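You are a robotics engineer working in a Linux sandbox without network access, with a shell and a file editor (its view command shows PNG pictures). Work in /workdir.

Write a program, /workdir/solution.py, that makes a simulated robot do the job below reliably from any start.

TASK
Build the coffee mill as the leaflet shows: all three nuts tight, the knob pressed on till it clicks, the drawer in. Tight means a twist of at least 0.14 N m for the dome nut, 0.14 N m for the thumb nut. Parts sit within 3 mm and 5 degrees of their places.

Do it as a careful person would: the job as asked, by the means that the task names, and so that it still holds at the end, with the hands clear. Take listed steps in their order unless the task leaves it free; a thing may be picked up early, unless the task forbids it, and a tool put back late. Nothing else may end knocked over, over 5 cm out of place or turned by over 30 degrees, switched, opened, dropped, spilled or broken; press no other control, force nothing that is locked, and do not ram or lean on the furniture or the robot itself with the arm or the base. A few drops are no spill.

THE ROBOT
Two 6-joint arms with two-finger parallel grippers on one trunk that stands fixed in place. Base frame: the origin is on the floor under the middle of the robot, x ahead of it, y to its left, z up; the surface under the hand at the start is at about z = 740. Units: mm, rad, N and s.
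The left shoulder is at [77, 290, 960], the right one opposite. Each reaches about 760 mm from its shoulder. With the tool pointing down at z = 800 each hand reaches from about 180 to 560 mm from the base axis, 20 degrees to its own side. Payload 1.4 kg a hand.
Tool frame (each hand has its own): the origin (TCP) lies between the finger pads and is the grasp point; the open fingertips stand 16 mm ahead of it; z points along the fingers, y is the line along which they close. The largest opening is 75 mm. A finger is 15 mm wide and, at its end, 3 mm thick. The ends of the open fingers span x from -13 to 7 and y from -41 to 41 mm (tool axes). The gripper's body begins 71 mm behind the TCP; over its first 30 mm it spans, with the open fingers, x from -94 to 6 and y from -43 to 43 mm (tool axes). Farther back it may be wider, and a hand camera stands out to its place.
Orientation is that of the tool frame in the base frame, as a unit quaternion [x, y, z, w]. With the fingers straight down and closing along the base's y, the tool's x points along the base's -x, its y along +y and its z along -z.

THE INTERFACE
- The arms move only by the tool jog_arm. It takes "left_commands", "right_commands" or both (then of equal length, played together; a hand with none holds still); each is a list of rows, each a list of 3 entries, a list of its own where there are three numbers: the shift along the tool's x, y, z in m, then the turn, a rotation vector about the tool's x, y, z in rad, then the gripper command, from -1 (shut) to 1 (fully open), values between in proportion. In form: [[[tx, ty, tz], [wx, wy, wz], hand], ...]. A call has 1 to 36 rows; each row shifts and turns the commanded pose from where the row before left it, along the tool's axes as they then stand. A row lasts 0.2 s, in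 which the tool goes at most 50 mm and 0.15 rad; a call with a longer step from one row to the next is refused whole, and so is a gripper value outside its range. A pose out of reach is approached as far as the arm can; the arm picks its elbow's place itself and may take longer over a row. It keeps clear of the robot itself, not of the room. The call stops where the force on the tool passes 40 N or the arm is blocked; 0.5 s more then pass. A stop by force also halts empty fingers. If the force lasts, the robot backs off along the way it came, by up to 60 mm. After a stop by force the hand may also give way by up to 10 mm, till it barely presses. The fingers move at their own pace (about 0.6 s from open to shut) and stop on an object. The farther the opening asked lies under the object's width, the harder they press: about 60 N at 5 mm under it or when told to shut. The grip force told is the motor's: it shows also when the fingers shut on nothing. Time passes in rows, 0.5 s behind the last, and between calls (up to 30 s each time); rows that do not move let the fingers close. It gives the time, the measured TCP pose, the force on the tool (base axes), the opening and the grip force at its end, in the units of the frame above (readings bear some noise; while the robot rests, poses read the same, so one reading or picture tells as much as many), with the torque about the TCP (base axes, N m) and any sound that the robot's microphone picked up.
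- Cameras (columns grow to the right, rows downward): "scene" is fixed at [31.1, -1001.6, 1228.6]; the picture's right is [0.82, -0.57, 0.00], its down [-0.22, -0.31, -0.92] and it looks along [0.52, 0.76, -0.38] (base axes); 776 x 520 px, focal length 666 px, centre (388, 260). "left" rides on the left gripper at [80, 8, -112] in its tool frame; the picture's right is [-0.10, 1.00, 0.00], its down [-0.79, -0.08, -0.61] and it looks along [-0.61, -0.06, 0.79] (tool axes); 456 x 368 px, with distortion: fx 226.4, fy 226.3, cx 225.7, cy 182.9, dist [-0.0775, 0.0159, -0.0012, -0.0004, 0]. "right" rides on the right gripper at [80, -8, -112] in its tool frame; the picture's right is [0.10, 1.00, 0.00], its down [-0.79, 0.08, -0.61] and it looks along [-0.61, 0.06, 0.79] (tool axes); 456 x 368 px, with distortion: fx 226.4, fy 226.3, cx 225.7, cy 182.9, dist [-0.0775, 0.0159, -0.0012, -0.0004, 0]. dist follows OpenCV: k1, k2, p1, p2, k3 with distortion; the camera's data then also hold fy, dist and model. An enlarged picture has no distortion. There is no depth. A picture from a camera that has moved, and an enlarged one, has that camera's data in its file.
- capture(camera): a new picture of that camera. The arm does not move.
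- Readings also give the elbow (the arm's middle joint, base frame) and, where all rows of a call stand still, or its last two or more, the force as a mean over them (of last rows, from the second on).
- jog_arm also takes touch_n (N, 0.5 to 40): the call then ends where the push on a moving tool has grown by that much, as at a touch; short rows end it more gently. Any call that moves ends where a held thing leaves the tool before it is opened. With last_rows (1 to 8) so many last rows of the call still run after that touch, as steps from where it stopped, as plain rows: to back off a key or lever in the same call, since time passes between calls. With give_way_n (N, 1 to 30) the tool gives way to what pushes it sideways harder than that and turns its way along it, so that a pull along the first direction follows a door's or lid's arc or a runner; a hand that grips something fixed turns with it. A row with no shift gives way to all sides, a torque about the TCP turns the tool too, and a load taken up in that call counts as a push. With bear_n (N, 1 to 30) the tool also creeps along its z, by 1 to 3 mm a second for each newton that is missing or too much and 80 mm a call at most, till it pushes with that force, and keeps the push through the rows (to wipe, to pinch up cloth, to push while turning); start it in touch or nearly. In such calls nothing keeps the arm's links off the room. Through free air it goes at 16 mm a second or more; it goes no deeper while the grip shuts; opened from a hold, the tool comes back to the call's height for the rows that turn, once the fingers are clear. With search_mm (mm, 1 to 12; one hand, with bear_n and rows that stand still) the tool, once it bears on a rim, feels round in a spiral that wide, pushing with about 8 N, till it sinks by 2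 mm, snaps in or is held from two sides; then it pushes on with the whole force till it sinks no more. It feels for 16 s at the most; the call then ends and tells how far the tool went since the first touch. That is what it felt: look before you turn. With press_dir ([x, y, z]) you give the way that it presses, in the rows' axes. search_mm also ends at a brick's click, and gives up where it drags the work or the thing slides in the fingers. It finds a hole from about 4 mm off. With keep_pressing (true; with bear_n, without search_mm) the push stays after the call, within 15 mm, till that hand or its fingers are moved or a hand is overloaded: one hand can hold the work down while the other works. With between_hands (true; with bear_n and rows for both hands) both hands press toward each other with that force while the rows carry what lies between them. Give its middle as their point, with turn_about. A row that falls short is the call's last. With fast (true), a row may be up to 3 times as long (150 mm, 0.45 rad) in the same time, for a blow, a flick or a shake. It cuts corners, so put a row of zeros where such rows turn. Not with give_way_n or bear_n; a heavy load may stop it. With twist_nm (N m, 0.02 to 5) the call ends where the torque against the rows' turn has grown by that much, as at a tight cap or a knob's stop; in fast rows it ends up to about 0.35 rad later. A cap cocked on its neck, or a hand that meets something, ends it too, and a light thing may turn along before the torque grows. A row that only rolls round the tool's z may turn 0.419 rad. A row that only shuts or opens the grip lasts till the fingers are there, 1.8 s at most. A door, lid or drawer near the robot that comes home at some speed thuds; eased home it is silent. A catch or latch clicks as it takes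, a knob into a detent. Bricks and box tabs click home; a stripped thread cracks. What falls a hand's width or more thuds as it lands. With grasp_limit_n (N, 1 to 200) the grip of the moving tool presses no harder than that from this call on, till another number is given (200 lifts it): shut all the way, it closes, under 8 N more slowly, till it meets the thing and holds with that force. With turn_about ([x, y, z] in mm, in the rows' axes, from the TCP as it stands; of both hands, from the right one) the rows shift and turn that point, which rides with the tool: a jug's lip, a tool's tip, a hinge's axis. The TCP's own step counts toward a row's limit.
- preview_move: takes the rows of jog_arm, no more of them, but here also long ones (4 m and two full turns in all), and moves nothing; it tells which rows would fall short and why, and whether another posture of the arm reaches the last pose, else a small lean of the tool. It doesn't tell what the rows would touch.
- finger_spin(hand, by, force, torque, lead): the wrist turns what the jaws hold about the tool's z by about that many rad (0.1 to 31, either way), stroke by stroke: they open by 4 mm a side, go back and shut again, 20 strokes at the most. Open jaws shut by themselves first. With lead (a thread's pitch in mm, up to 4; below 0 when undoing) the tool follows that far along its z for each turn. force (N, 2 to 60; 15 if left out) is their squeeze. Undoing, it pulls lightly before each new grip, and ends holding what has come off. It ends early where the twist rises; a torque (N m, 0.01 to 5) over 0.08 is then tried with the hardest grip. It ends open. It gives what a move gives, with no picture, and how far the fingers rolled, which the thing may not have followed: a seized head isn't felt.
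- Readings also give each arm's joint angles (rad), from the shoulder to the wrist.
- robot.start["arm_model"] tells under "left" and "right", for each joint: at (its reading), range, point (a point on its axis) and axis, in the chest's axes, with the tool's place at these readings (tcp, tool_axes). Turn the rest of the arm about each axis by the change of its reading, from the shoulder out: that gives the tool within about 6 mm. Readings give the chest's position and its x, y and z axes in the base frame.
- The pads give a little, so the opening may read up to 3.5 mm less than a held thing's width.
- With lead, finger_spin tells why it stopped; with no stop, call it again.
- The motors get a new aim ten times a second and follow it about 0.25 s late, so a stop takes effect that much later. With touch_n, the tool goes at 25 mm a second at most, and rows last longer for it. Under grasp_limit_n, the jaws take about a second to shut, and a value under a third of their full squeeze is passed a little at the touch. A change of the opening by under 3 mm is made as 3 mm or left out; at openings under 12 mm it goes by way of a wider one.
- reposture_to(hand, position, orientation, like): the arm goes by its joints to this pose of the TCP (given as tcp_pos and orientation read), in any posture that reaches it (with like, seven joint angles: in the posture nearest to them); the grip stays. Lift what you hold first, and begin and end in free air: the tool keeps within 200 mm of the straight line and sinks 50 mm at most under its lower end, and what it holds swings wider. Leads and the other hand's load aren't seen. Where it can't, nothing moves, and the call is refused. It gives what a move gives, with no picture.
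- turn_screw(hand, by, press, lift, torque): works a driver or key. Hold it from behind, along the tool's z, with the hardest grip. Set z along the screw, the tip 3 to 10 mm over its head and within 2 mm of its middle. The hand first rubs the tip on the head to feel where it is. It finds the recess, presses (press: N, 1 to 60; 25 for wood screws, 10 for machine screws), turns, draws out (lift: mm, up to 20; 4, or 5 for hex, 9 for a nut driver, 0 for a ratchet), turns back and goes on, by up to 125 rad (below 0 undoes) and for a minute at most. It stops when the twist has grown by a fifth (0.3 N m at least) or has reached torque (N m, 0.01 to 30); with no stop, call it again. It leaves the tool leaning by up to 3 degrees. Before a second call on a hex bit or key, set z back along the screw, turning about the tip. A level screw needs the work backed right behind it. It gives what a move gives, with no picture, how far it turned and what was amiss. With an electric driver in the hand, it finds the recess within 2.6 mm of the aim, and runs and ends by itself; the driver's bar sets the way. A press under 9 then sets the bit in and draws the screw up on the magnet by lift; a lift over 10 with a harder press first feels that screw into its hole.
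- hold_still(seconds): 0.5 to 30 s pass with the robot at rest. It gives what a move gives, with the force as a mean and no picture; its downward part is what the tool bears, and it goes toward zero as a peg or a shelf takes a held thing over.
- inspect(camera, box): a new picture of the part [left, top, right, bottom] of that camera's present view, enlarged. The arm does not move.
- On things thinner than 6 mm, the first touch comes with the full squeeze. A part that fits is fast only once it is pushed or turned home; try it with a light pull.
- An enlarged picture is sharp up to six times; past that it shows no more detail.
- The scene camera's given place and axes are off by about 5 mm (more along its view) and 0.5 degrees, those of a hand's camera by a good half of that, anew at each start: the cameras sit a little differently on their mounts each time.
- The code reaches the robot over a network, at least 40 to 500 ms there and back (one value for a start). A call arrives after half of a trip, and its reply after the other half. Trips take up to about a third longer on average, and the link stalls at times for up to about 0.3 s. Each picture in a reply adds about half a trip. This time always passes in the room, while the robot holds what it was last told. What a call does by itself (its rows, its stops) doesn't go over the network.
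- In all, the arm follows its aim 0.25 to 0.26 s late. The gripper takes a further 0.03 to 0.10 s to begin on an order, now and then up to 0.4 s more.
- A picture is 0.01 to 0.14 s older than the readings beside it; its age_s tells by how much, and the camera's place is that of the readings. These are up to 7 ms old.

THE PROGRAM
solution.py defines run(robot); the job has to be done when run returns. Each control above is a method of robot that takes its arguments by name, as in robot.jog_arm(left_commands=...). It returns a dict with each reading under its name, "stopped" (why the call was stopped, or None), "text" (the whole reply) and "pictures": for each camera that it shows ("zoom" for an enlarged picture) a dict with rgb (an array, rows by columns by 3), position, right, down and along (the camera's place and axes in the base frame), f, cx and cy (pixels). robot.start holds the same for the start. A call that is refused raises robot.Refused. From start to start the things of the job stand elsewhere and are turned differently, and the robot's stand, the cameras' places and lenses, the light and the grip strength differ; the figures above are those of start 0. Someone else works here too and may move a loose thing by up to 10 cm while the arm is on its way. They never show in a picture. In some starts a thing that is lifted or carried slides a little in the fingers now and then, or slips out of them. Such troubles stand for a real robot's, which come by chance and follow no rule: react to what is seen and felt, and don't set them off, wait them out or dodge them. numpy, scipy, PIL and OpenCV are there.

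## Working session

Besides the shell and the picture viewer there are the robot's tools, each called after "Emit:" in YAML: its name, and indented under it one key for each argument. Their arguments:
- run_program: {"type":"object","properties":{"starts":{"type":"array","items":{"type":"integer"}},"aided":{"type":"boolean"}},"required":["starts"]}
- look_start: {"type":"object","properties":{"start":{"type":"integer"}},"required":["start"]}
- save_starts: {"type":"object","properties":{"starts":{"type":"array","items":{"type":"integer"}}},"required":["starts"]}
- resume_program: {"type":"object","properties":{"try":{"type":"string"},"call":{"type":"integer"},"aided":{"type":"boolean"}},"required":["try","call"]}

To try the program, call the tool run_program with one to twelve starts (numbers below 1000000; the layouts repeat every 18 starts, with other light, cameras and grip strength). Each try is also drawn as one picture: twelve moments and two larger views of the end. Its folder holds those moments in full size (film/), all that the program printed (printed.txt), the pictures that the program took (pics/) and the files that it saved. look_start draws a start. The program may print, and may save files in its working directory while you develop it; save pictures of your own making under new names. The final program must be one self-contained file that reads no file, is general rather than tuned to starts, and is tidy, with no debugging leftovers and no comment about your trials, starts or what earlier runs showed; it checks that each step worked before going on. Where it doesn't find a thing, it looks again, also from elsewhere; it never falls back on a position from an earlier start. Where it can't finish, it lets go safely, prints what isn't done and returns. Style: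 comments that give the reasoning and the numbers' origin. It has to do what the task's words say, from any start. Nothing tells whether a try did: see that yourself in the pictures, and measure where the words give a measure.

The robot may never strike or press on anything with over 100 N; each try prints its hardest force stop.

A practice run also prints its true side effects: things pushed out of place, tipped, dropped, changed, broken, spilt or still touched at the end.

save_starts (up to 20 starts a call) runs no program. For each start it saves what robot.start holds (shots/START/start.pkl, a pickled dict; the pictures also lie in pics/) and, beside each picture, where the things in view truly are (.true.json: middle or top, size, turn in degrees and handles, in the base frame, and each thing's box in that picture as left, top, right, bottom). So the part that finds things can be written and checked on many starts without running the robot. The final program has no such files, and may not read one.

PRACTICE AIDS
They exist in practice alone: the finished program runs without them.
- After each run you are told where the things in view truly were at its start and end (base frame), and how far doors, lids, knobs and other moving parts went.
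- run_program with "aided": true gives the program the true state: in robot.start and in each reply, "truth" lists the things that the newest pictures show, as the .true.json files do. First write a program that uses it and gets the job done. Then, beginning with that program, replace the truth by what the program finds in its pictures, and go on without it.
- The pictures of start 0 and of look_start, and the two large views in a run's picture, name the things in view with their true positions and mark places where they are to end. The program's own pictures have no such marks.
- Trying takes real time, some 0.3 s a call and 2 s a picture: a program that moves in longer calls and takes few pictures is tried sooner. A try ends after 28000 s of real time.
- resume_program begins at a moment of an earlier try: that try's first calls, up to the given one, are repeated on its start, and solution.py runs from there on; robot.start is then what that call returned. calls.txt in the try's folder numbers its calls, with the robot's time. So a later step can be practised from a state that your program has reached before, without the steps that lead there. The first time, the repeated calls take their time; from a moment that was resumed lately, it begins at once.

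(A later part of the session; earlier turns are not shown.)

```bash
cd /workdir; cat src/72_mill.py; cat src/80_run.py
```

```text
    # Measuring the mill

    def two_views(self, watcher, points):
        """Enlarged pictures of the points from the left hand and from the watching one."""
        wides = [(arm, self.eyes.look(arm)) for arm in (self.left, watcher) if arm]
        self.note("located", [wide.located for _, wide in wides])
        self.carry(self.left)
        return [self.close_up(arm, wide, points) for arm, wide in wides if wide.located or arm is self.left]

    def find_mill(self, watcher):
        """The mill stands loose and may have shifted, so it is measured before each use."""
        box = self.part("box")
        if self.refit(box, self.two_views(watcher, apply(box.T, box.shape.knots)), STANDING, 6) < SEEN:
            self.miss(box)
        for thing in self.bench.things:
            if thing.seat is not None:
                thing.T = box.T @ thing.seat

    def look_over(self, point, watched=True):
        """Bring the empty left hand's camera nearly over a point of the mill; gives the watcher."""
        arm = self.left
        outward = np.arctan2(*(point - arm.chain.base)[1::-1])
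        arm.opening = Arm.OPEN
        tools = [pose(point + 35 * heading(outward) + rise * EZ, hand_axes(outward, lean))
                 for rise in (40, 70, 100, 130) for lean in (0, 0.1, 0.2, 0.3, 0.45)]
        # So high up, the wrist can't always bend straight down.
        fine = (T for T in tools if arm.reaches(T) and min(self.bench.headroom(arm, [T])) > 10)
        self.go(arm, next(fine, tools[-1]))
        watcher = self.watch(arm, point, []) if watched else None
        self.find_mill(watcher)
        return watcher

    def fitted(self, thing):
        thing.seat = inv(self.part("box").T) @ thing.T

    def spindle_tip(self, views=()):
        """The spindle's pin stays in its bearing, but it may lean."""
        spindle = self.part("spindle")
        if views:
            self.refit(spindle, views, np.eye(6)[:, 3:5] * 0.02, 5)
            self.fitted(spindle)
        return apply(spindle.T, (0, 0, SPINDLE_TOP - SEATS["spindle"]))

    def sits_right(self, thing, watcher):
        """See whether a part that was left on the mill is where it belongs."""
        box, name = self.part("box"), thing.name
        place = apply(self.part("crank").T, (*PIN, 0)) if name == "knob" else box.T[:3, 3]
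        askew = wrap(yaw_of(thing.T) - yaw_of(box.T) - np.pi / 4, np.pi) if name == "hopper" else 0
        goal = upright(*place[:2], TABLE + SEATS[name], yaw_of(thing.T) - askew)
        if name == "crank":
            self.find_crank(watcher)
        else:
            starts = [thing.T] + [shifted(goal, rise * EZ) for rise in (0, 8, 16)]
            views = self.two_views(watcher, np.vstack([apply(T, thing.shape.knots) for T in starts]))
            if self.refit(thing, views, np.diag([1, 1, 2, 0.02, 0.02, 0.02]), 4, starts=starts) < SEEN:
                self.miss(thing)
        self.fitted(thing)
        off = change_between(goal, thing.T)
        self.note("left", inv(goal) @ thing.T, thing.seat)
        # The task allows 3 mm and 5 degrees, and what goes on next squares a part up. The crank
        # hangs down until its nut is on, and the knob stands proud until it has clicked.
        high, slant = {"crank": (5.5, 25), "knob": (6, 10)}.get(name, (2.5, 6))
        thing.home = norm(off[:2]) < 4 and abs(off[2]) < high and norm(off[3:5]) < np.radians(slant)
        return thing.home

    def see_to(self, name, put_on):
        """Put a part on, unless it is on already and sits right."""
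        thing = self.part(name)
        if thing.seat is None or not self.sits_right(thing, self.look_over(thing.middle)):
            put_on(name)

    # Fitting a part

    def bring(self, thing, seats, rise, grasps=None):
        """Fetch a part and hold it a little more than rise over one of its seats on the box.

        Gives its goal there, and the hand that watches."""
        box, arm = self.part("box"), self.left
        _, goal = self.fetch(thing, box.T @ seats, (rise + 8) * EZ, [arm], grasps)
        seat = inv(box.T) @ goal
        self.go(arm, self.over(goal, rise + 12))
        watcher = self.watch(arm, goal[:3, 3] + rise * EZ, [thing])
        self.find_mill(watcher)
        return box.T @ seat, watcher

    def over(self, goal, rise):
        """The left tool's pose that has the held part so high over the goal."""
        return shifted(goal, rise * EZ) @ inv(self.left.hold)

    def measure(self, watcher, *points):
        """See how the part sits in the fingers; gives the views, which also show the points."""
        arm = self.left
        views = self.two_views(watcher, np.vstack([apply(arm.held.T, arm.held.shape.knots), *points]))
        self.check_hold(arm, views)
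        return views

    def line_up(self, goal, rise, mouth=0.0, turn=0.02):
        """Hold the part just over that height, with its mouth (a height on its axis) in line."""
        arm = self.left
        self.slide(arm, self.over(goal, rise + 5), 40, free=False)
        self.eyes.look(arm)
        arm.settle(self.over(goal, rise + 2.5), 0.7, apply(arm.hold, (0, 0, mouth)), turn)
        self.note("before", arm, self.over(goal, rise))

    def enter(self, goal, watcher, rise, depth, mouth=0.0, turn=0.02, twist=0.0):
        """Lower the held part through a narrow place, which it meets so high over the goal.

        Where it sticks, a light push may let a chamfer guide it. Else it is lifted a little and
        tried again round about; one that only fits at the right turn also turned by steps of twist."""
        arm = self.left
        self.line_up(goal, rise, mouth, turn)
        for k in range(12):
            # Steps of the golden angle spread the tries evenly over a disc.
            aim = nudged(goal, np.r_[0.6 * np.sqrt(max(k - 1, 0)) * heading(2.4 * k),
                                     twist * (k // 2) * (-1) ** k * EZ])
            if k % 3 == 1:
                self.measure(watcher)
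            point, inside = apply(arm.hold, (0, 0, mouth)), self.over(aim, rise - depth)
            if k:
                arm.settle(shifted(inside, ((arm.T - inside)[2, 3] + 3) * EZ), 0.6, point, turn)
            if not arm.creep(inside, point, 1.3 * turn) and not twist:
                arm.bear(arm.load - 4)
                arm.bear(arm.load + 4)
            self.carry(arm)
            if (apply(arm.T, point) - apply(inside, point))[2] < 1.2:
                self.note("inside", arm, inside, k)
                return
            self.note("stuck", arm, inside)
        raise Trouble(f"the {arm.held.name} does not go in")

    def set_home(self, goal, watcher, clear, *narrow, **how):
        """Lower the held part through its last narrow place and press it onto its seat. Then leave
        it there, rise clear of the mill, and see that it sits right."""
        arm, thing, weight = self.left, self.left.held, self.left.load
        for _ in range(2):
            self.enter(goal, watcher, *narrow, **how)
            self.slide(arm, self.over(goal, 0), 30, free=False)
            arm.bear(-4)
            self.note("pressed", arm, self.over(goal, 0))
            self.measure(watcher)
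            self.note("seat", inv(goal) @ thing.T)
            if thing.T[2, 3] - goal[2, 3] < (6 if thing.name == "knob" else 2):
                break
            arm.bear(weight)
        self.release(arm)
        self.fitted(thing)
        self.rise(arm, clear + 8)
        if not self.sits_right(thing, watcher):
            raise Trouble(f"the {thing.name} does not sit right")

    def set_spindle(self, name):
        clear = TOP - SEATS[name] + 5
        goal, watcher = self.bring(self.part(name), seats_of(name), clear)
        self.measure(watcher)
        self.set_home(goal, watcher, clear + 12, 7, 5)      # the pin is 7 mm long

    def over_spindle(self, name, seats, grasps=None):
        """Bring a part over the spindle's tip.

        Gives its goal, that goal in line with the tip, and the hand that watches."""
        clear = SPINDLE_TOP - SEATS[name]
        goal, watcher = self.bring(self.part(name), seats, clear, grasps)
        tip = self.spindle_tip(self.measure(watcher, self.spindle_tip() - 25 * EZ))
        return goal, shifted(goal, (tip - goal[:3, 3]) * [1, 1, 0]), watcher

    def set_burr(self, name):
        goal, in_line, watcher = self.over_spindle(name, seats_of(name))
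        clear = SPINDLE_TOP - SEATS[name]
        self.slide(self.left, self.over(in_line, clear + 5))
        self.slide(self.left, self.over(in_line, clear - 35))
        self.set_home(goal, watcher, clear, TOP - SEATS[name], 5)

    def set_hopper(self, name):
        goal, in_line, watcher = self.over_spindle(name, seats_of(name, 2, np.pi / 4))
        clear, box = SPINDLE_TOP - SEATS[name], self.part("box")
        self.enter(in_line, watcher, clear - BOSS, SHOULDERS, BOSS)
        # Its holes leave the studs 0.7 mm all round, so both are measured again from close by.
        self.slide(self.left, self.over(goal, STUD_TOP - TOP + 10), 40, free=False)
        seat = inv(box.T) @ goal
        self.find_mill(watcher)
        self.measure(watcher)
        self.set_home(box.T @ seat, watcher, clear, STUD_TOP - TOP, 4, turn=0.007, twist=0.008)

    def set_lid(self, name):
        _, in_line, watcher = self.over_spindle(name, seats_of(name))
        clear = SPINDLE_TOP - SEATS[name]
        self.slide(self.left, self.over(in_line, clear + 5))
        # Its bore is wide for the spindle, but narrow for the hopper's boss, on which the sleeve sits.
        self.set_home(in_line, watcher, clear, SEATS["sleeve"] - SEATS[name] - LID_BORE, 6, LID_BORE)

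    def slip_on(self, name):
        _, in_line, watcher = self.over_spindle(name, seats_of(name))
        clear = SPINDLE_TOP - SEATS[name]
        self.set_home(in_line, watcher, clear, clear, SHOULDERS)

    # The whole

    def steps(self):
        """Each step as its name and what does it."""
        def part(name, put_on):
            return name, lambda: self.see_to(name, put_on)

        return [("box", self.set_box), part("spindle", self.set_spindle), part("ring burr", self.set_burr),
                part("hopper", self.set_hopper),
                ("first thumb nut", lambda: self.set_thumb_nut(STUDS[0])),
                ("second thumb nut", lambda: self.set_thumb_nut(STUDS[1])),
                part("lid", self.set_lid), part("sleeve", self.slip_on), part("setting ring", self.slip_on),
                part("crank", self.set_crank), ("dome nut", self.set_dome_nut), ("knob", self.press_knob),
                ("drawer", self.set_drawer), ("closing of the drawer", self.shut_drawer)]

    def start_afresh(self):
        """With empty hands, and a new look at everything."""
        for move, arm in product((self.let_go, self.park), self.arms[::-1]):
            if self.bench.things:
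                move(arm)
        self.take_stock()

    def report(self, news):
        print(f"{max(arm.reply['time'] for arm in self.arms):.0f} s: {news}.")

    def attempt(self, name, step):
        """Gives whether the step has worked out, in a few tries.

        A refused call, or a reckoning that fails on poor pictures, counts as any other trouble."""
        for tries in range(6):
            try:
                if tries or not self.bench.things:
                    self.start_afresh()
                step()
            except Exception as trouble:
                self.note("trouble")
                self.report(f"trouble with the {name}: {trouble}")
            else:
                self.report(f"done with the {name}")
                return True
        return False

    def retire(self):
        """Let go and draw both hands clear, as far as each can."""
        for move, arm in product((self.let_go, self.park), self.arms[::-1]):
            try:
                move(arm)
            except Exception as trouble:
                self.report(f"trouble in drawing the {arm.side} hand back: {trouble}")


def run(robot):
    job = Job(robot)
    steps = job.steps()
    while steps and job.attempt(*steps[0]):
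        del steps[0]
    job.retire()
    print("Not done: " + ", ".join(name for name, _ in steps) if steps else "The mill is built.")
```

```bash
cd /workdir; cat src/26_parts.py; cat src/68_seats.py; grep -n "knob" src/50_plan.py src/55_find.py src/60_hands.py src/70_job.py
```

```text
# ---------------------------------------------------------------------------------------------
# The mill's parts and the gripper. All sizes were measured in enlarged pictures, in mm. A part's
# origin is at its foot and on its axis, and its z points up as in the finished mill.
# ---------------------------------------------------------------------------------------------

TOP = 88.0                          # of the box; its drawer opens towards -y
FLOOR = 12.5                        # of the drawer's opening
DEPTH = 116.0                       # of the drawer, behind its panel
STUDS = [(54.2, 54.2), (-54.2, -54.2)]
EARS = [(76.7, 0), (-76.7, 0)]      # the holes in the hopper's arms
PIN = (85, 0)                       # on the crank, for the knob
FORWARD = rot(EX * np.pi / 2).T     # lays a turned body along -y

SHAPES = {
    "box": Shape(("brown", block(74, 74, (3.2, FLOOR))), ("brown", block(69.8, 69.8, (FLOOR, 78.5))),
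                 ("brown", block(73, 73, (78.5, TOP))),
                 *[("steel", rod(3, TOP, 104, at)) for at in STUDS],
                 lines=[circle(20, TOP), rectangle(51.2, [-69.8], (FLOOR + 0.1, 51)),
                        rectangle(40.5, [-69.8], (55.4, 72.8))]),
    "spindle": Shape(("dark", rod(3, 0, 7.2)), ("dark", turned((14.7, 7.2), (7, 31.3))),
                     ("steel", rod(4.9, 31.3, 120.6)), ("steel", rod(4.3, 120.6, 128.5)),
                     ("steel", turned((2.9, 128.5), (2.9, 133.7), (2.1, 134.5)))),
    "ring burr": Shape(("dark", rod(19.2, 0, 20.8)), ("dark", rod(27, 20.8, 23.8)),
                       ("dark", turned((19.6, 23.8), (19.6, 31.5), (18.6, 33))),
                       lines=[circle(16, 33), circle(16.3, 0)]),
    "hopper": Shape(("red", rod(26, 4, 14)), ("red", turned((26, 14), (42.6, 36), (42.6, 44.6))),
                    ("red", rod(10.1, 32.5, 63)), ("red", block(70, 10, (2, 7))),
                    *[("red", rod(11.8, 0, 8, at)) for at in EARS],
                    lines=[circle(39.6, 44.6), circle(5.5, 63),
                           *[circle(3.7, 8, at) for at in EARS]]),
    "thumb nut": Shape(("brass", rod(10.9, 0.8, 11)), lines=[circle(10.5, 12), circle(3.4, 12)]),
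    "lid": Shape(("brass", rod(44.1, 0, 1.7)), ("brass", rod(15.5, 5.7, 16)),
                 lines=[circle(10.6, 16)]),
    "sleeve": Shape(("black", rod(8.9, 0, 12)), lines=[circle(5.8, 11.8)]),
    "setting ring": Shape(("steel", rod(17.2, 0.7, 7.3)), lines=[circle(16.6, 8), circle(5.65, 7.3)]),
    "crank": Shape(("black", block(10.9, 10.9, (0, 7.8))), ("black", block((10.9, 77), 6, (1, 7.2))),
                   ("black", rod(10.6, 0, 8.2, PIN)), ("steel", rod(2.9, 8.2, 24, PIN)),
                   lines=[rectangle(3.9, 3.9, [7.8])]),
    "dome nut": Shape(("steel", rod(10.9, 0.8, 9.6)), ("steel", turned((9, 11), (6.6, 16), (1, 18)))),
    "knob": Shape(("wood", rod(9.1, 0, 18)),
                  ("wood", turned((9.1, 18), (15, 23), (15, 33.5), (13, 36.5), (6.5, 39)))),
    "drawer": Shape(("wood", block(49.4, (0, DEPTH), (0, 35.2))),
                    ("brown", block(55.2, (-8, 0), (1.2, 41))),
                    ("steel", rod(8.8, 18, 28, (0, 21.5)) @ FORWARD),
                    ("steel", rod(5, 8, 18, (0, 21.5)) @ FORWARD),
                    lines=[rectangle(45.8, (3.6, DEPTH - 3.6), [35.2])]),
    "stand": Shape(("wood", rod(28, 0, 12)), lines=[circle(4, 12)]),
    # Details of the box and of the spindle that are measured by themselves.
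    "front": Shape(("brass", block(40.5, (-71, -70.8), (55.4, 72.8))),
                   lines=[rectangle(51.2, [-70.8], (FLOOR + 1, 51))]),
    "studs": Shape(*[("steel", rod(3, TOP + 1, 104, at)) for at in STUDS]),
    "stud": Shape(("steel", rod(2.9, 96.5, 104))),
    "square": Shape(("steel", np.vstack([block(3.6, 3.6, (120.6, 126)), block(3, 3, [128.5])])),
                    ("steel", turned((2.9, 128.5), (2.9, 133.7), (2.1, 134.5)))),
}

# The robot's platform, its post and the columns of its arms, in the base frame.
TRUNK = Shape(("black", block((-200, 170), 430, (790, 865))), ("black", rod(70, 865, 1600, (-47, 0))),
              *[("black", rod(60, 865, 1010, (60, y))) for y in (300, -300)])
TIP = 16.0                          # the fingertips stand so far ahead of the TCP


@lru_cache(maxsize=None)
def gripper(opening, whole=False):
    """The hand in its tool frame; if whole, with its camera. The task gives the ends of the fingers
    and the body's span, and the pictures show the fingers as triangles between the two."""
    inner = opening / 2
    levels = [block((back, 6), (inner, inner + thick), [z]) for back, thick, z in
              [(-6, 3, TIP), (-31, 8, -12), (-58, 15, -33), (-96, 21, -47), (-96, 24, -71)]]
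    fingers = [np.vstack(levels[k:k + 2]) * [1, side, 1] for k in range(4) for side in (1, -1)]
    body = [block((-96, 7), 46, (-95, -60)), block((-78, -10), 34, (-210, -95))]
    camera = [block((68, 102), 24, (-140, -98)), block((-10, 68), 20, (-140, -120))]
    return Shape(*[("black", corners) for corners in fingers + body + whole * camera])


def fingertips(opening):
    """The fingers' ends exactly as the hand camera sees them; only their outer edges count."""
    end = np.vstack([block(5.75, (0.05, 2.9), [15.5]), block((-27.5, 5.75), [0.05], [-12.5]),
                     [[5.75, 7.9, -12.5], [-27.5, 5.9, -12.5]]]) + [0, opening / 2, 0]
    shape = Shape(("black", end), ("black", end * [1, -1, 1]))
    real = np.any(shape.ends[..., 2] > 0, 1)
    shape.ends, shape.sides, shape.sharp = shape.ends[real], shape.sides[real], ~real[real]
    return shape


# ---------------------------------------------------------------------------------------------
# The finished mill. The heights over the table add up from the parts' sizes, and were checked in
# pictures of the parts on their seats.
# ---------------------------------------------------------------------------------------------

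SEATS = {"spindle": 50.5, "ring burr": 67.2, "hopper": TOP, "thumb nut": 96.0, "lid": 133.2,
         "sleeve": 151.2, "setting ring": 163.3, "crank": 171.3, "dome nut": 179.3, "knob": 179.3}
SPINDLE_TOP = 185.0
STUD_TOP = 104.0
SHOULDERS = 16.0                    # under its tip the spindle steps out twice within so many mm
BOSS = 32.5                         # where the hopper's bore begins, over its foot
LID_BORE = 2.5                      # and the lid's
THREADED = {"hopper": BOSS, "lid": LID_BORE, "sleeve": 0, "setting ring": 0}    # these slide on the spindle


def seats_of(name, count=24, yaw=0.0):
    return pose(SEATS[name] * EZ, rot(EZ * yaw)) @ turns(count)


PITCH = 1.0                         # mm a turn, of all three threads
LOOSE = 36                          # an opening that clears a nut by 7 mm a side
NUT_WIDTHS = (17.0, 20.6)           # as the jaws read it, over flats or corners; the crank's hub is wider
TIGHT = 0.36                        # N m: twice what is asked, as the reading is good to 0.05 or so
PIN_LENGTH = 16.0

STEADY = [Grasp("crank", (*PIN, 0), 11, 180 + aside, lean, 5.8, 13, abs(aside - 15) / 90 + (75 - lean) / 12)
          for aside in range(-45, 76, 15) for lean in (55, 65, 70, 75)]
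# At this lean the wrist stands straight over the fingertips, so pressing doesn't bend it.
PRESS = Grasp("knob", AXIS, 22, 0, 10, 30, turn=(0, 0, 0))
src/50_plan.py:36:LYING = {"spindle": 95, "knob": 76}     # these rest on their sides, tipped by so many degrees
src/50_plan.py:46:         "knob": [((tilt, 0, 0), (0, 0, 28), 30) for tilt in (0, 180)]}
src/50_plan.py:120:    "knob": [Grasp("knob", (0, 0, 28), 7, towards, lean, 30, cost=abs(lean - 42) / 30)
src/50_plan.py:132:    # By one of the walls; the front one is taken beside its knob.
src/50_plan.py:149:    "knob": [Grasp("knob", (0, 0, 28), 7, towards + askew, 45, 30, 12, 3 + abs(askew) / 20)
src/55_find.py:16:        "crank": (4,), "setting ring": (4,), "knob": (13,), "spindle": (8,)}
src/55_find.py:17:MISTAKEN = {"spindle": 2, "crank": 2, "drawer": 4, "knob": 6}       # turns that the votes can't tell apart
src/55_find.py:19:INVENTORY = ["box", "drawer", "hopper", "lid", "stand", "crank", "ring burr", "knob", "thumb nut",
src/55_find.py:26:    ways = [np.eye(6)[:, :2] * 6, lever([EZ], middle, T[:3, 3]) * (0.3 if name == "knob" else 0.08)]
src/70_job.py:10:    clicked = False                 # whether the knob was heard to snap on
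```

```bash
cd /workdir; cat src/50_plan.py; cat dev/t87.py; ls cases/knob | head -50
```

```text
# ---------------------------------------------------------------------------------------------
# Things, grasps, and room to move
# ---------------------------------------------------------------------------------------------

class Thing:
    seat = None                     # its pose on the box, once it lies on that
    home = False                    # whether it was seen to sit as it should
    fallen = False                  # then it may lie any way up

    def __init__(self, name, T=None):
        self.name, self.T = name, T
        self.mistakes = []          # where it was thought to be, but a closer look didn't show it
        self.tried = []             # the arms and grasps that have failed to take it

    @property
    def shape(self):
        return SHAPES[self.name]

    @property
    def middle(self):
        return apply(self.T, self.shape.middle)

    @property
    def upset(self):
        """The entry of UPSET for the way it lies, if it has to be turned over."""
        return next((entry for entry in UPSET.get(self.name, []) if any(entry[0])
                     and resting(self.name, entry[0])[2, :3] @ self.T[2, :3] > 0.99), None)

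    def lay(self, turn=None, yaw=0.0):
        """Its pose if it lay on the table where it is, turned on by yaw."""
        return upright(*self.middle[:2], TABLE, yaw_of(self.T) + yaw) @ resting(self.name, turn)


LYING = {"spindle": 95, "knob": 76}     # these rest on their sides, tipped by so many degrees
# How else a part may come to rest after a fall, as a turn in degrees; and a place where it can be
# pinched along that turn's axis, with its width there.
UPSET = {"ring burr": [((tilt, 0, 0), (0, 0, 22.3), 54) for tilt in (69.5, 180)],
         "thumb nut": [((90, 0, 0), (0, 0, 6), 21.5)],
         "sleeve": [((90, 0, 0), (0, 0, 6), 17.8)],
         "setting ring": [((90, 0, 0), (0, 0, 4), 34)],
         "crank": [((90, 0, 0), (*PIN, 18), 5.8), ((-90, 0, 0), (*PIN, 18), 5.8),
                   ((0, -170, 0), (30, 0, 4), 12)],
         "dome nut": [((tilt, 0, 0), (0, 0, 6), 21.5) for tilt in (90, 124)],
         "knob": [((tilt, 0, 0), (0, 0, 28), 30) for tilt in (0, 180)]}
ALIKE = {"box": 1, "hopper": 2, "crank": 1, "drawer": 1}        # turns that look the same; else round
# In N, as the arm feels them.
WEIGHT = {"box": 7.5, "hopper": 2.5, "ring burr": 1.4, "spindle": 0.9, "lid": 1.0, "drawer": 0.8,
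          "crank": 0.6, "setting ring": 0.45, "thumb nut": 0.3, "dome nut": 0.35}


@lru_cache(maxsize=None)
def resting(name, turn=None):
    """A part's pose on the plane z = 0, with its middle over the origin; as usual, or so turned."""
    shape, R = SHAPES[name], rot(np.radians(turn or (LYING.get(name, 0), 0, 0)))
    return pose([*-(R @ shape.middle)[:2], -(shape.corners @ R.T)[:, 2].min(initial=0)], R)


def is_round(name, T):
    """Whether a part at T looks the same from all sides."""
    return name not in ALIKE and abs(T[2, 2]) > 0.95


def turns(count):
    return np.array([pose(R=rot(EZ * 2 * np.pi * k / count)) for k in range(count)])


def beside(lane, points):
    """How far points lie outside of what the box sweeps on its way through the poses; below 0 inside."""
    out = np.abs((points[..., :2] - lane[:, None, :2, 3]) @ lane[:, :2, :2]) - 74
    return (norm(np.maximum(out, 0)) + np.minimum(out.max(-1), 0)).min(0)


def crowding(lane, points, margin):
    """How far the box on its way comes into a margin round the points, unless it starts that near."""
    return max((np.minimum(margin, beside(lane[:1], points) - 1) - beside(lane, points)).max(), 0)


def lane_to(start, via, site):
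    """Poses for the box, some 12 mm apart: through the places via to the site, and there a turn."""
    stops = np.array([(*place[:2], yaw_of(start)) for place in (start[:3, 3], *via, site[:3, 3])])
    stops = np.vstack([stops, stops[-1] + wrap(yaw_of(site) - yaw_of(start)) * EZ])
    steps = [np.linspace(a, b, int(norm((b - a) * [1, 1, 120]) / 12), endpoint=False)
             for a, b in zip(stops, stops[1:])]
    return np.array([upright(x, y, TABLE, yaw) for x, y, yaw in np.vstack([*steps, stops[-1]])])


class Grasp:
    """A hold on a resting part, round the vertical through a point of the part.

    The fingers reach down to the height low, and lean towards the heading (in degrees). They open
    by spare to each side of the part's width. Of the grasps that work, the cheapest is used."""

    def __init__(self, name, point, low, towards, lean, width, spare=9.0, cost=0.0, turn=None, roll=0):
        rest, towards, lean = resting(name, turn), np.radians(towards), np.radians(lean)
        R = hand_axes(towards, lean)
        # This point of the pads has the most pad round it; the finger's corner lies deeper.
        pad = np.array([2 * np.sin(lean), 0, TIP - 3])
        deeper = (6 - abs(pad[0])) * abs(np.sin(lean)) + 3 * np.cos(lean)
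        self.T = inv(rest) @ pose([*apply(rest, point)[:2], low + deeper] - R @ pad,
                                  R @ rot(EZ * np.radians(roll)))
        self.name, self.width, self.cost = name, width, cost
        self.opening = min(round(width + 2 * spare), Arm.OPEN)


def round_grasps(name, low, width, leans=(0, 15, 30, 40, 47), spare=9.0):
    return [Grasp(name, (0, 0, 0), low, 0, lean, width, spare, abs(lean) / 30) for lean in leans]


AXIS = (0, 0, 0)
GRASPS = {
    # One finger in the hole and one outside: the box is too wide for the jaws.
    "box": [Grasp("box", 46.5 * heading(np.radians(side)), TOP - 9, side + way, lean, 53.7,
                  cost=lean / 45)
            for side in (0, 90, 180, 270) for way in (90, -90) for lean in (0, 15, 30, 40, 48)],
    # Slanting towards the lower end, so that the hand slants from above once the part is upright.
    "spindle": [Grasp("spindle", (0, 0, 98), 1.5, towards, lean, 9.8, cost=abs(lean - 42) / 30)
                for towards, leans in ((90, (0, 20, 35, 45)), (-90, (0, 20, 35, 45))) for lean in leans],
    "knob": [Grasp("knob", (0, 0, 28), 7, towards, lean, 30, cost=abs(lean - 42) / 30)
             for towards, leans in ((-90, (0, 20, 35, 45)), (90, (0, 20, 35, 45))) for lean in leans],
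    "ring burr": round_grasps("ring burr", 26.5, 39.2, (-15, 0, 20, 35, 45, 53)),
    "hopper": [Grasp("hopper", AXIS, 49, towards, lean, 20.2, cost=lean / 45)
               for towards in range(0, 180, 30) for lean in (0, 15, 30, 45, 55, 62)],
    "thumb nut": round_grasps("thumb nut", 3.5, 21.5, spare=7),
    "lid": round_grasps("lid", 5, 31),
    "sleeve": round_grasps("sleeve", 2, 17.8),
    "setting ring": round_grasps("setting ring", 1.5, 34),
    "dome nut": round_grasps("dome nut", 3.2, 21.5, spare=7),
    "crank": [Grasp("crank", (30, 0, 0), 1.2, towards, lean, 12, cost=lean / 45)
              for towards in (0, 180) for lean in (0, 15, 30, 45)],
    # By one of the walls; the front one is taken beside its knob.
    "drawer": [Grasp("drawer", (x, y, 0), 23, towards + way, lean, width, 7, cost=lean / 45)
               for x, y, towards, width in [(24, -2.2, 0, 11.6), (-24, -2.2, 0, 11.6), (47.6, 45, 90, 4),
                                            (-47.6, 45, 90, 4), (0, DEPTH - 1.8, 0, 4)]
               for way in (0, 180) for lean in (0, 15, 30, 45)],
}


# For what lies too far out for those, and only to bring it nearer. The spindle is taken askew,
# and swings into line as the fingers close.
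ROUGH = {
    "spindle": [Grasp("spindle", (0, 0, z), low, towards + askew, lean, width, 13, 3 + abs(askew) / 20)
                for z, low, width, leans in ((11, 9, 27, (40, 47, 50)), (11, 11.5, 27, (45, 48, 51)),
                                             (45, 4, 10, (40, 47)), (112, 1.5, 10, (40, 47)))
                for towards in (90, -90) for askew in range(-45, 46, 15) for lean in leans],
    "crank": [Grasp("crank", (*PIN, 0), 11, towards, lean, 5.8, cost=3)
              for towards in range(0, 360, 30) for lean in (30, 40, 50)],
    "knob": [Grasp("knob", (0, 0, 28), 7, towards + askew, 45, 30, 12, 3 + abs(askew) / 20)
             for towards in (90, -90) for askew in range(-75, 91, 15)],
    # By its boss, or else by its near rim.
    "hopper": [Grasp("hopper", AXIS, 51, towards, 67, 20.2, cost=3) for towards in range(0, 180, 30)]
    + [Grasp("hopper", -39 * heading(np.radians(towards)), 33, towards, lean, 9, cost=6, roll=90)
       for towards in range(0, 180, 15) for lean in (50, 60)],
    # The flatter the hand, the higher it has to take hold, or its camera would meet the table.
    **{name: [Grasp(name, AXIS, low, 0, lean, width, cost=3)] for name, low, lean, width in [
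        ("ring burr", 28.5, 57.5, 39.2), ("thumb nut", 6.5, 50, 21.5), ("lid", 11.8, 52, 31),
        ("sleeve", 6.5, 50, 17.8), ("setting ring", 3, 48, 34), ("dome nut", 5, 49, 21.5)]},
}


class Bench:
    """What stands on the table, and where the hands can go between it."""

    ROOMY = 10.0                    # mm; more room than this makes nothing safer

    def __init__(self, arms):
        self.arms = arms
        self.things = []

    def named(self, name):
        return [thing for thing in self.things if thing.name == name]

    def room(self, shape, T, but=()):
        return min([shape.gap(T, thing.shape, thing.T) for thing in self.things if thing not in but]
                   + [TRUNK.gap(np.eye(4), shape, T)])

    def solids(self, but=(), looking=None, whole=True):
        """The things and the hands, but for the one that is looking, as (shape, pose)."""
        return ([(thing.shape, thing.T) for thing in self.things if thing not in but]
                + [(gripper(round(arm.width), whole), arm.T) for arm in self.arms if arm is not looking])

    def headroom(self, arm, tools):
        """The least room round a hand and its load at each pose, also over the table."""
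        others = self.solids([arm.held], arm)
        for tool in tools:
            bodies = [(gripper(round(arm.opening), True), tool)]
            if arm.held:
                bodies.append((arm.held.shape, tool @ arm.hold))
            yield min(min(apply(T, shape.knots)[:, 2].min() - TABLE, TRUNK.gap(np.eye(4), shape, T),
                          self.arm_room(arm, tool), *(shape.gap(T, *other) for other in others))
                      for shape, T in bodies)

    def arm_room(self, arm, tool):
        """Between the mill and the forearm and wrist, which are about 70 mm thick."""
        points = arm.bones(arm.chain.solve(tool))[1:3].reshape(-1, 3)
        points = points[points[:, 2] < TABLE + 290]
        return min([np.inf] + [thing.shape.distance(thing.T, points).min() - 35 for thing in self.things
                               if len(points) and (thing.seat is not None or thing.name == "box")])

    def apart(self, arm, q):
        """How near the middle lines of the two arms come, but for those of the two hands.

        At 140 to 175 mm the robot holds an arm back, whichever way it is to go."""
        other = self.arms[arm is self.arms[0]]
        gaps = norm(arm.bones(q)[:, :, None, None] - other.bones(other.q))
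        return min(gaps[:2].min(), gaps[:, :, :2].min())

    @staticmethod
    def exits(arm, q):
        """Ways up from some joint angles, each as its cost and stations: by raising the shoulder,
        if need be after going straight up or straight back."""
        T = arm.true_pose(q)
        for shift in (0 * EZ, 50 * EZ, 130 * EZ, -80 * T[:3, 2]):
            tools = [shifted(T, part * shift) for part in (0.5, 1) if shift.any()]
            if all(map(arm.reaches, tools)):
                stations = [q, *map(arm.angles, tools)]
                for lift in (0, 0.06, 0.14, 0.25, 0.45, 0.75):
                    if lift == 0 or stations[-1][1] - lift > -0.65:
                        yield lift + norm(shift) / 150, stations + [stations[-1] - np.eye(6)[1] * lift]

    def route(self, arm, goal, wanted):
        """Joint stations to the goal, with the wanted room round the hand and its load."""
        ends = [arm.true_pose(q) for q in (arm.q, goal)]
        rooms = list(self.headroom(arm, ends))
        apart = min(180, self.apart(arm, arm.q) - 3, self.apart(arm, goal) - 3)

        @lru_cache(maxsize=None)
        def fine(*q):       # only near its ends may the way be as narrow as they are
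            tool = arm.true_pose(np.array(q))
            need = [room - 2 + max(norm((tool - end)[:3, 3]) - 25, 0) / 6 for room, end in zip(rooms, ends)]
            return (next(self.headroom(arm, [tool])) >= min(wanted, *need)
                    and self.apart(arm, np.array(q)) > apart)

        def free(stations):     # tested at about every 25 mm that the hand goes
            return all(fine(*q) for a, b in zip(stations, stations[1:]) for q in np.linspace(
                a, b, int(norm((b - a) * [450, 450, 400, 250, 180, 100]) / 25) + 2)[1:])

        pairs = product(self.exits(arm, arm.q), self.exits(arm, goal))
        for (_, out), (_, back) in sorted(pairs, key=lambda pair: pair[0][0] + pair[1][0]):
            if free(out) and free(back) and free([out[-1], back[-1]]):
                return out[1:] + back[::-1]
        return None

    def holds(self, arm, thing, places, grasps, approach):
        """For each grasp that works on the thing at one of the places: its cost and that place.

        The hand has to reach the part there, and also after the shift approach."""
        tools = places[None] @ np.array([grasp.T for grasp in grasps])[:, None]
        before = tools + (pose(approach) - np.eye(4))
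        margins = np.minimum(*(arm.chain.margin(arm.chain.solve(T)) for T in (tools, before)))
        # The readings are off by a few degrees, so the joints should have that much to spare.
        costs = np.where(margins > (0 if grasps[0] in ROUGH.get(thing.name, []) else 0.07),
                         0.1 / np.clip(margins, 0.03, 0.35), np.inf)
        costs += 0.1 * np.abs(np.nan_to_num(arm.chain.solve(tools)[..., 5]))
        # On the mill, the hand should leave the other one a view of the part.
        if places[..., 2, 3].min(initial=np.inf) > TABLE + 40:
            away = unit((tools[..., :3, 3] - arm.chain.base * [1, -1, 1]) * [1, 1, 0])
            costs += 5 * np.maximum(np.sum(tools[..., :3, 2] * away, -1) - 0.3, 0)
        found = {}
        for grasp, row, poses in zip(grasps, costs, tools):
            hand = gripper(grasp.opening, True)
            best = (np.inf, None)
            for k in np.argsort(row):
                if row[k] >= best[0]:
                    break
                corners = apply(poses[k], hand.knots)[:, 2] - TABLE
                if corners.min() < -1 or corners[hand.knots[:, 2] < -40].min() < 6:
                    continue
                way = [shifted(poses[k], part * approach) for part in (0, 0.3, 1)]
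                room = min(self.arm_room(arm, way[0]), *(self.room(hand, T, [thing]) for T in way))
                if room > 1.5 and arm.reaches(way[0]) and arm.reaches(way[-1]):
                    roofed = self.room(hand, shifted(way[-1], 70 * EZ), [thing]) < 0
                    cost = row[k] + max(self.ROOMY / room - 1, 0) / 2 + roofed
                    best = min(best, (cost, places[k]), key=first)
            if best[1] is not None:
                found[grasp] = best
        return found
import sys,glob; sys.path.insert(0,'/workdir')
import solution as S
from solution import *
job,_,_=loads_state(sorted(glob.glob('cases/knob/*knob.pkl'))[0])
for k,g in enumerate(GRASPS['knob']): print(k,'fingers dip %d'%np.degrees(np.arcsin(-g.T[2,2])),'camera dip %d'%np.degrees(np.arcsin(-(g.T@job.left.mount)[2,2])),round(g.cost,2))
for f in sorted(glob.glob('cases/knob/*knob.pkl'))[::2]:
    job,views,wides=loads_state(f); print(f[-22:-9],[k for k,g in enumerate(GRASPS['knob']) if np.allclose(g.T,job.left.grasp.T)],[w.located for w in wides],end='; ')
print()
SHAPES['pull']=Shape(("steel", rod(8.8, 18, 28, (0, 21.5)) @ FORWARD),("steel", rod(5, 9, 18, (0, 21.5)) @ FORWARD))
for f in sorted(glob.glob('cases/knob/*shut_drawer.pkl')):
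    job,th,views=loads_state(f); box=job.part('box'); T0=th.T.copy()
    got=[]; job.two_views=lambda *a: views; job.note=lambda *a: got.append(a[3]) if a[0]=='refit' else None
    job.find_drawer(None); old=th.seat[:3,3].copy()
    pull=Thing('pull',T0); along = np.c_[np.r_[10 * box.T[:3, 1], 0, 0, 0], np.diag([1.0, 1.0, 0.5, 0, 0, 0.0])]
    b=job.refit(pull,views,along,4,th,starts=[T0 @ pose(way * EY) for way in (0, -4, 4, -8, 8)])
    print(f[-28:-16],'guess',(inv(box.T)@T0)[1,3].round(1),'whole',old,round(got[0],2),'pull',(inv(box.T)@pull.T)[:3,3],round(b,2))
048_start100_1249_knob.pkl
048_start100_1268_knob.pkl
048_start100_1384_set_drawer.pkl
048_start100_1398_shut_drawer.pkl
048_start100_1460_shut_drawer.pkl
048_start103_1259_knob.pkl
048_start103_1281_knob.pkl
048_start103_1550_set_drawer.pkl
048_start103_1564_shut_drawer.pkl
048_start105_1395_knob.pkl
048_start105_1420_knob.pkl
048_start105_1534_set_drawer.pkl
048_start105_1548_shut_drawer.pkl
048_start106_1055_knob.pkl
048_start106_1079_knob.pkl
048_start106_1186_set_drawer.pkl
048_start106_1200_shut_drawer.pkl
048_start90_1154_knob.pkl
048_start90_1179_knob.pkl
048_start90_1293_set_drawer.pkl
048_start90_1307_shut_drawer.pkl
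048_start91_1125_knob.pkl
048_start91_1149_knob.pkl
048_start91_1267_set_drawer.pkl
048_start91_1280_shut_drawer.pkl
048_start91_1339_shut_drawer.pkl
048_start93_1296_knob.pkl
048_start93_1319_knob.pkl
048_start93_1454_set_drawer.pkl
048_start93_1469_shut_drawer.pkl
048_start94_1228_knob.pkl
048_start94_1255_knob.pkl
048_start94_1340_set_drawer.pkl
048_start94_1354_shut_drawer.pkl
048_start95_1373_knob.pkl
048_start95_1391_knob.pkl
048_start96_1080_knob.pkl
048_start96_1103_knob.pkl
048_start96_1227_set_drawer.pkl
048_start96_1241_shut_drawer.pkl
```

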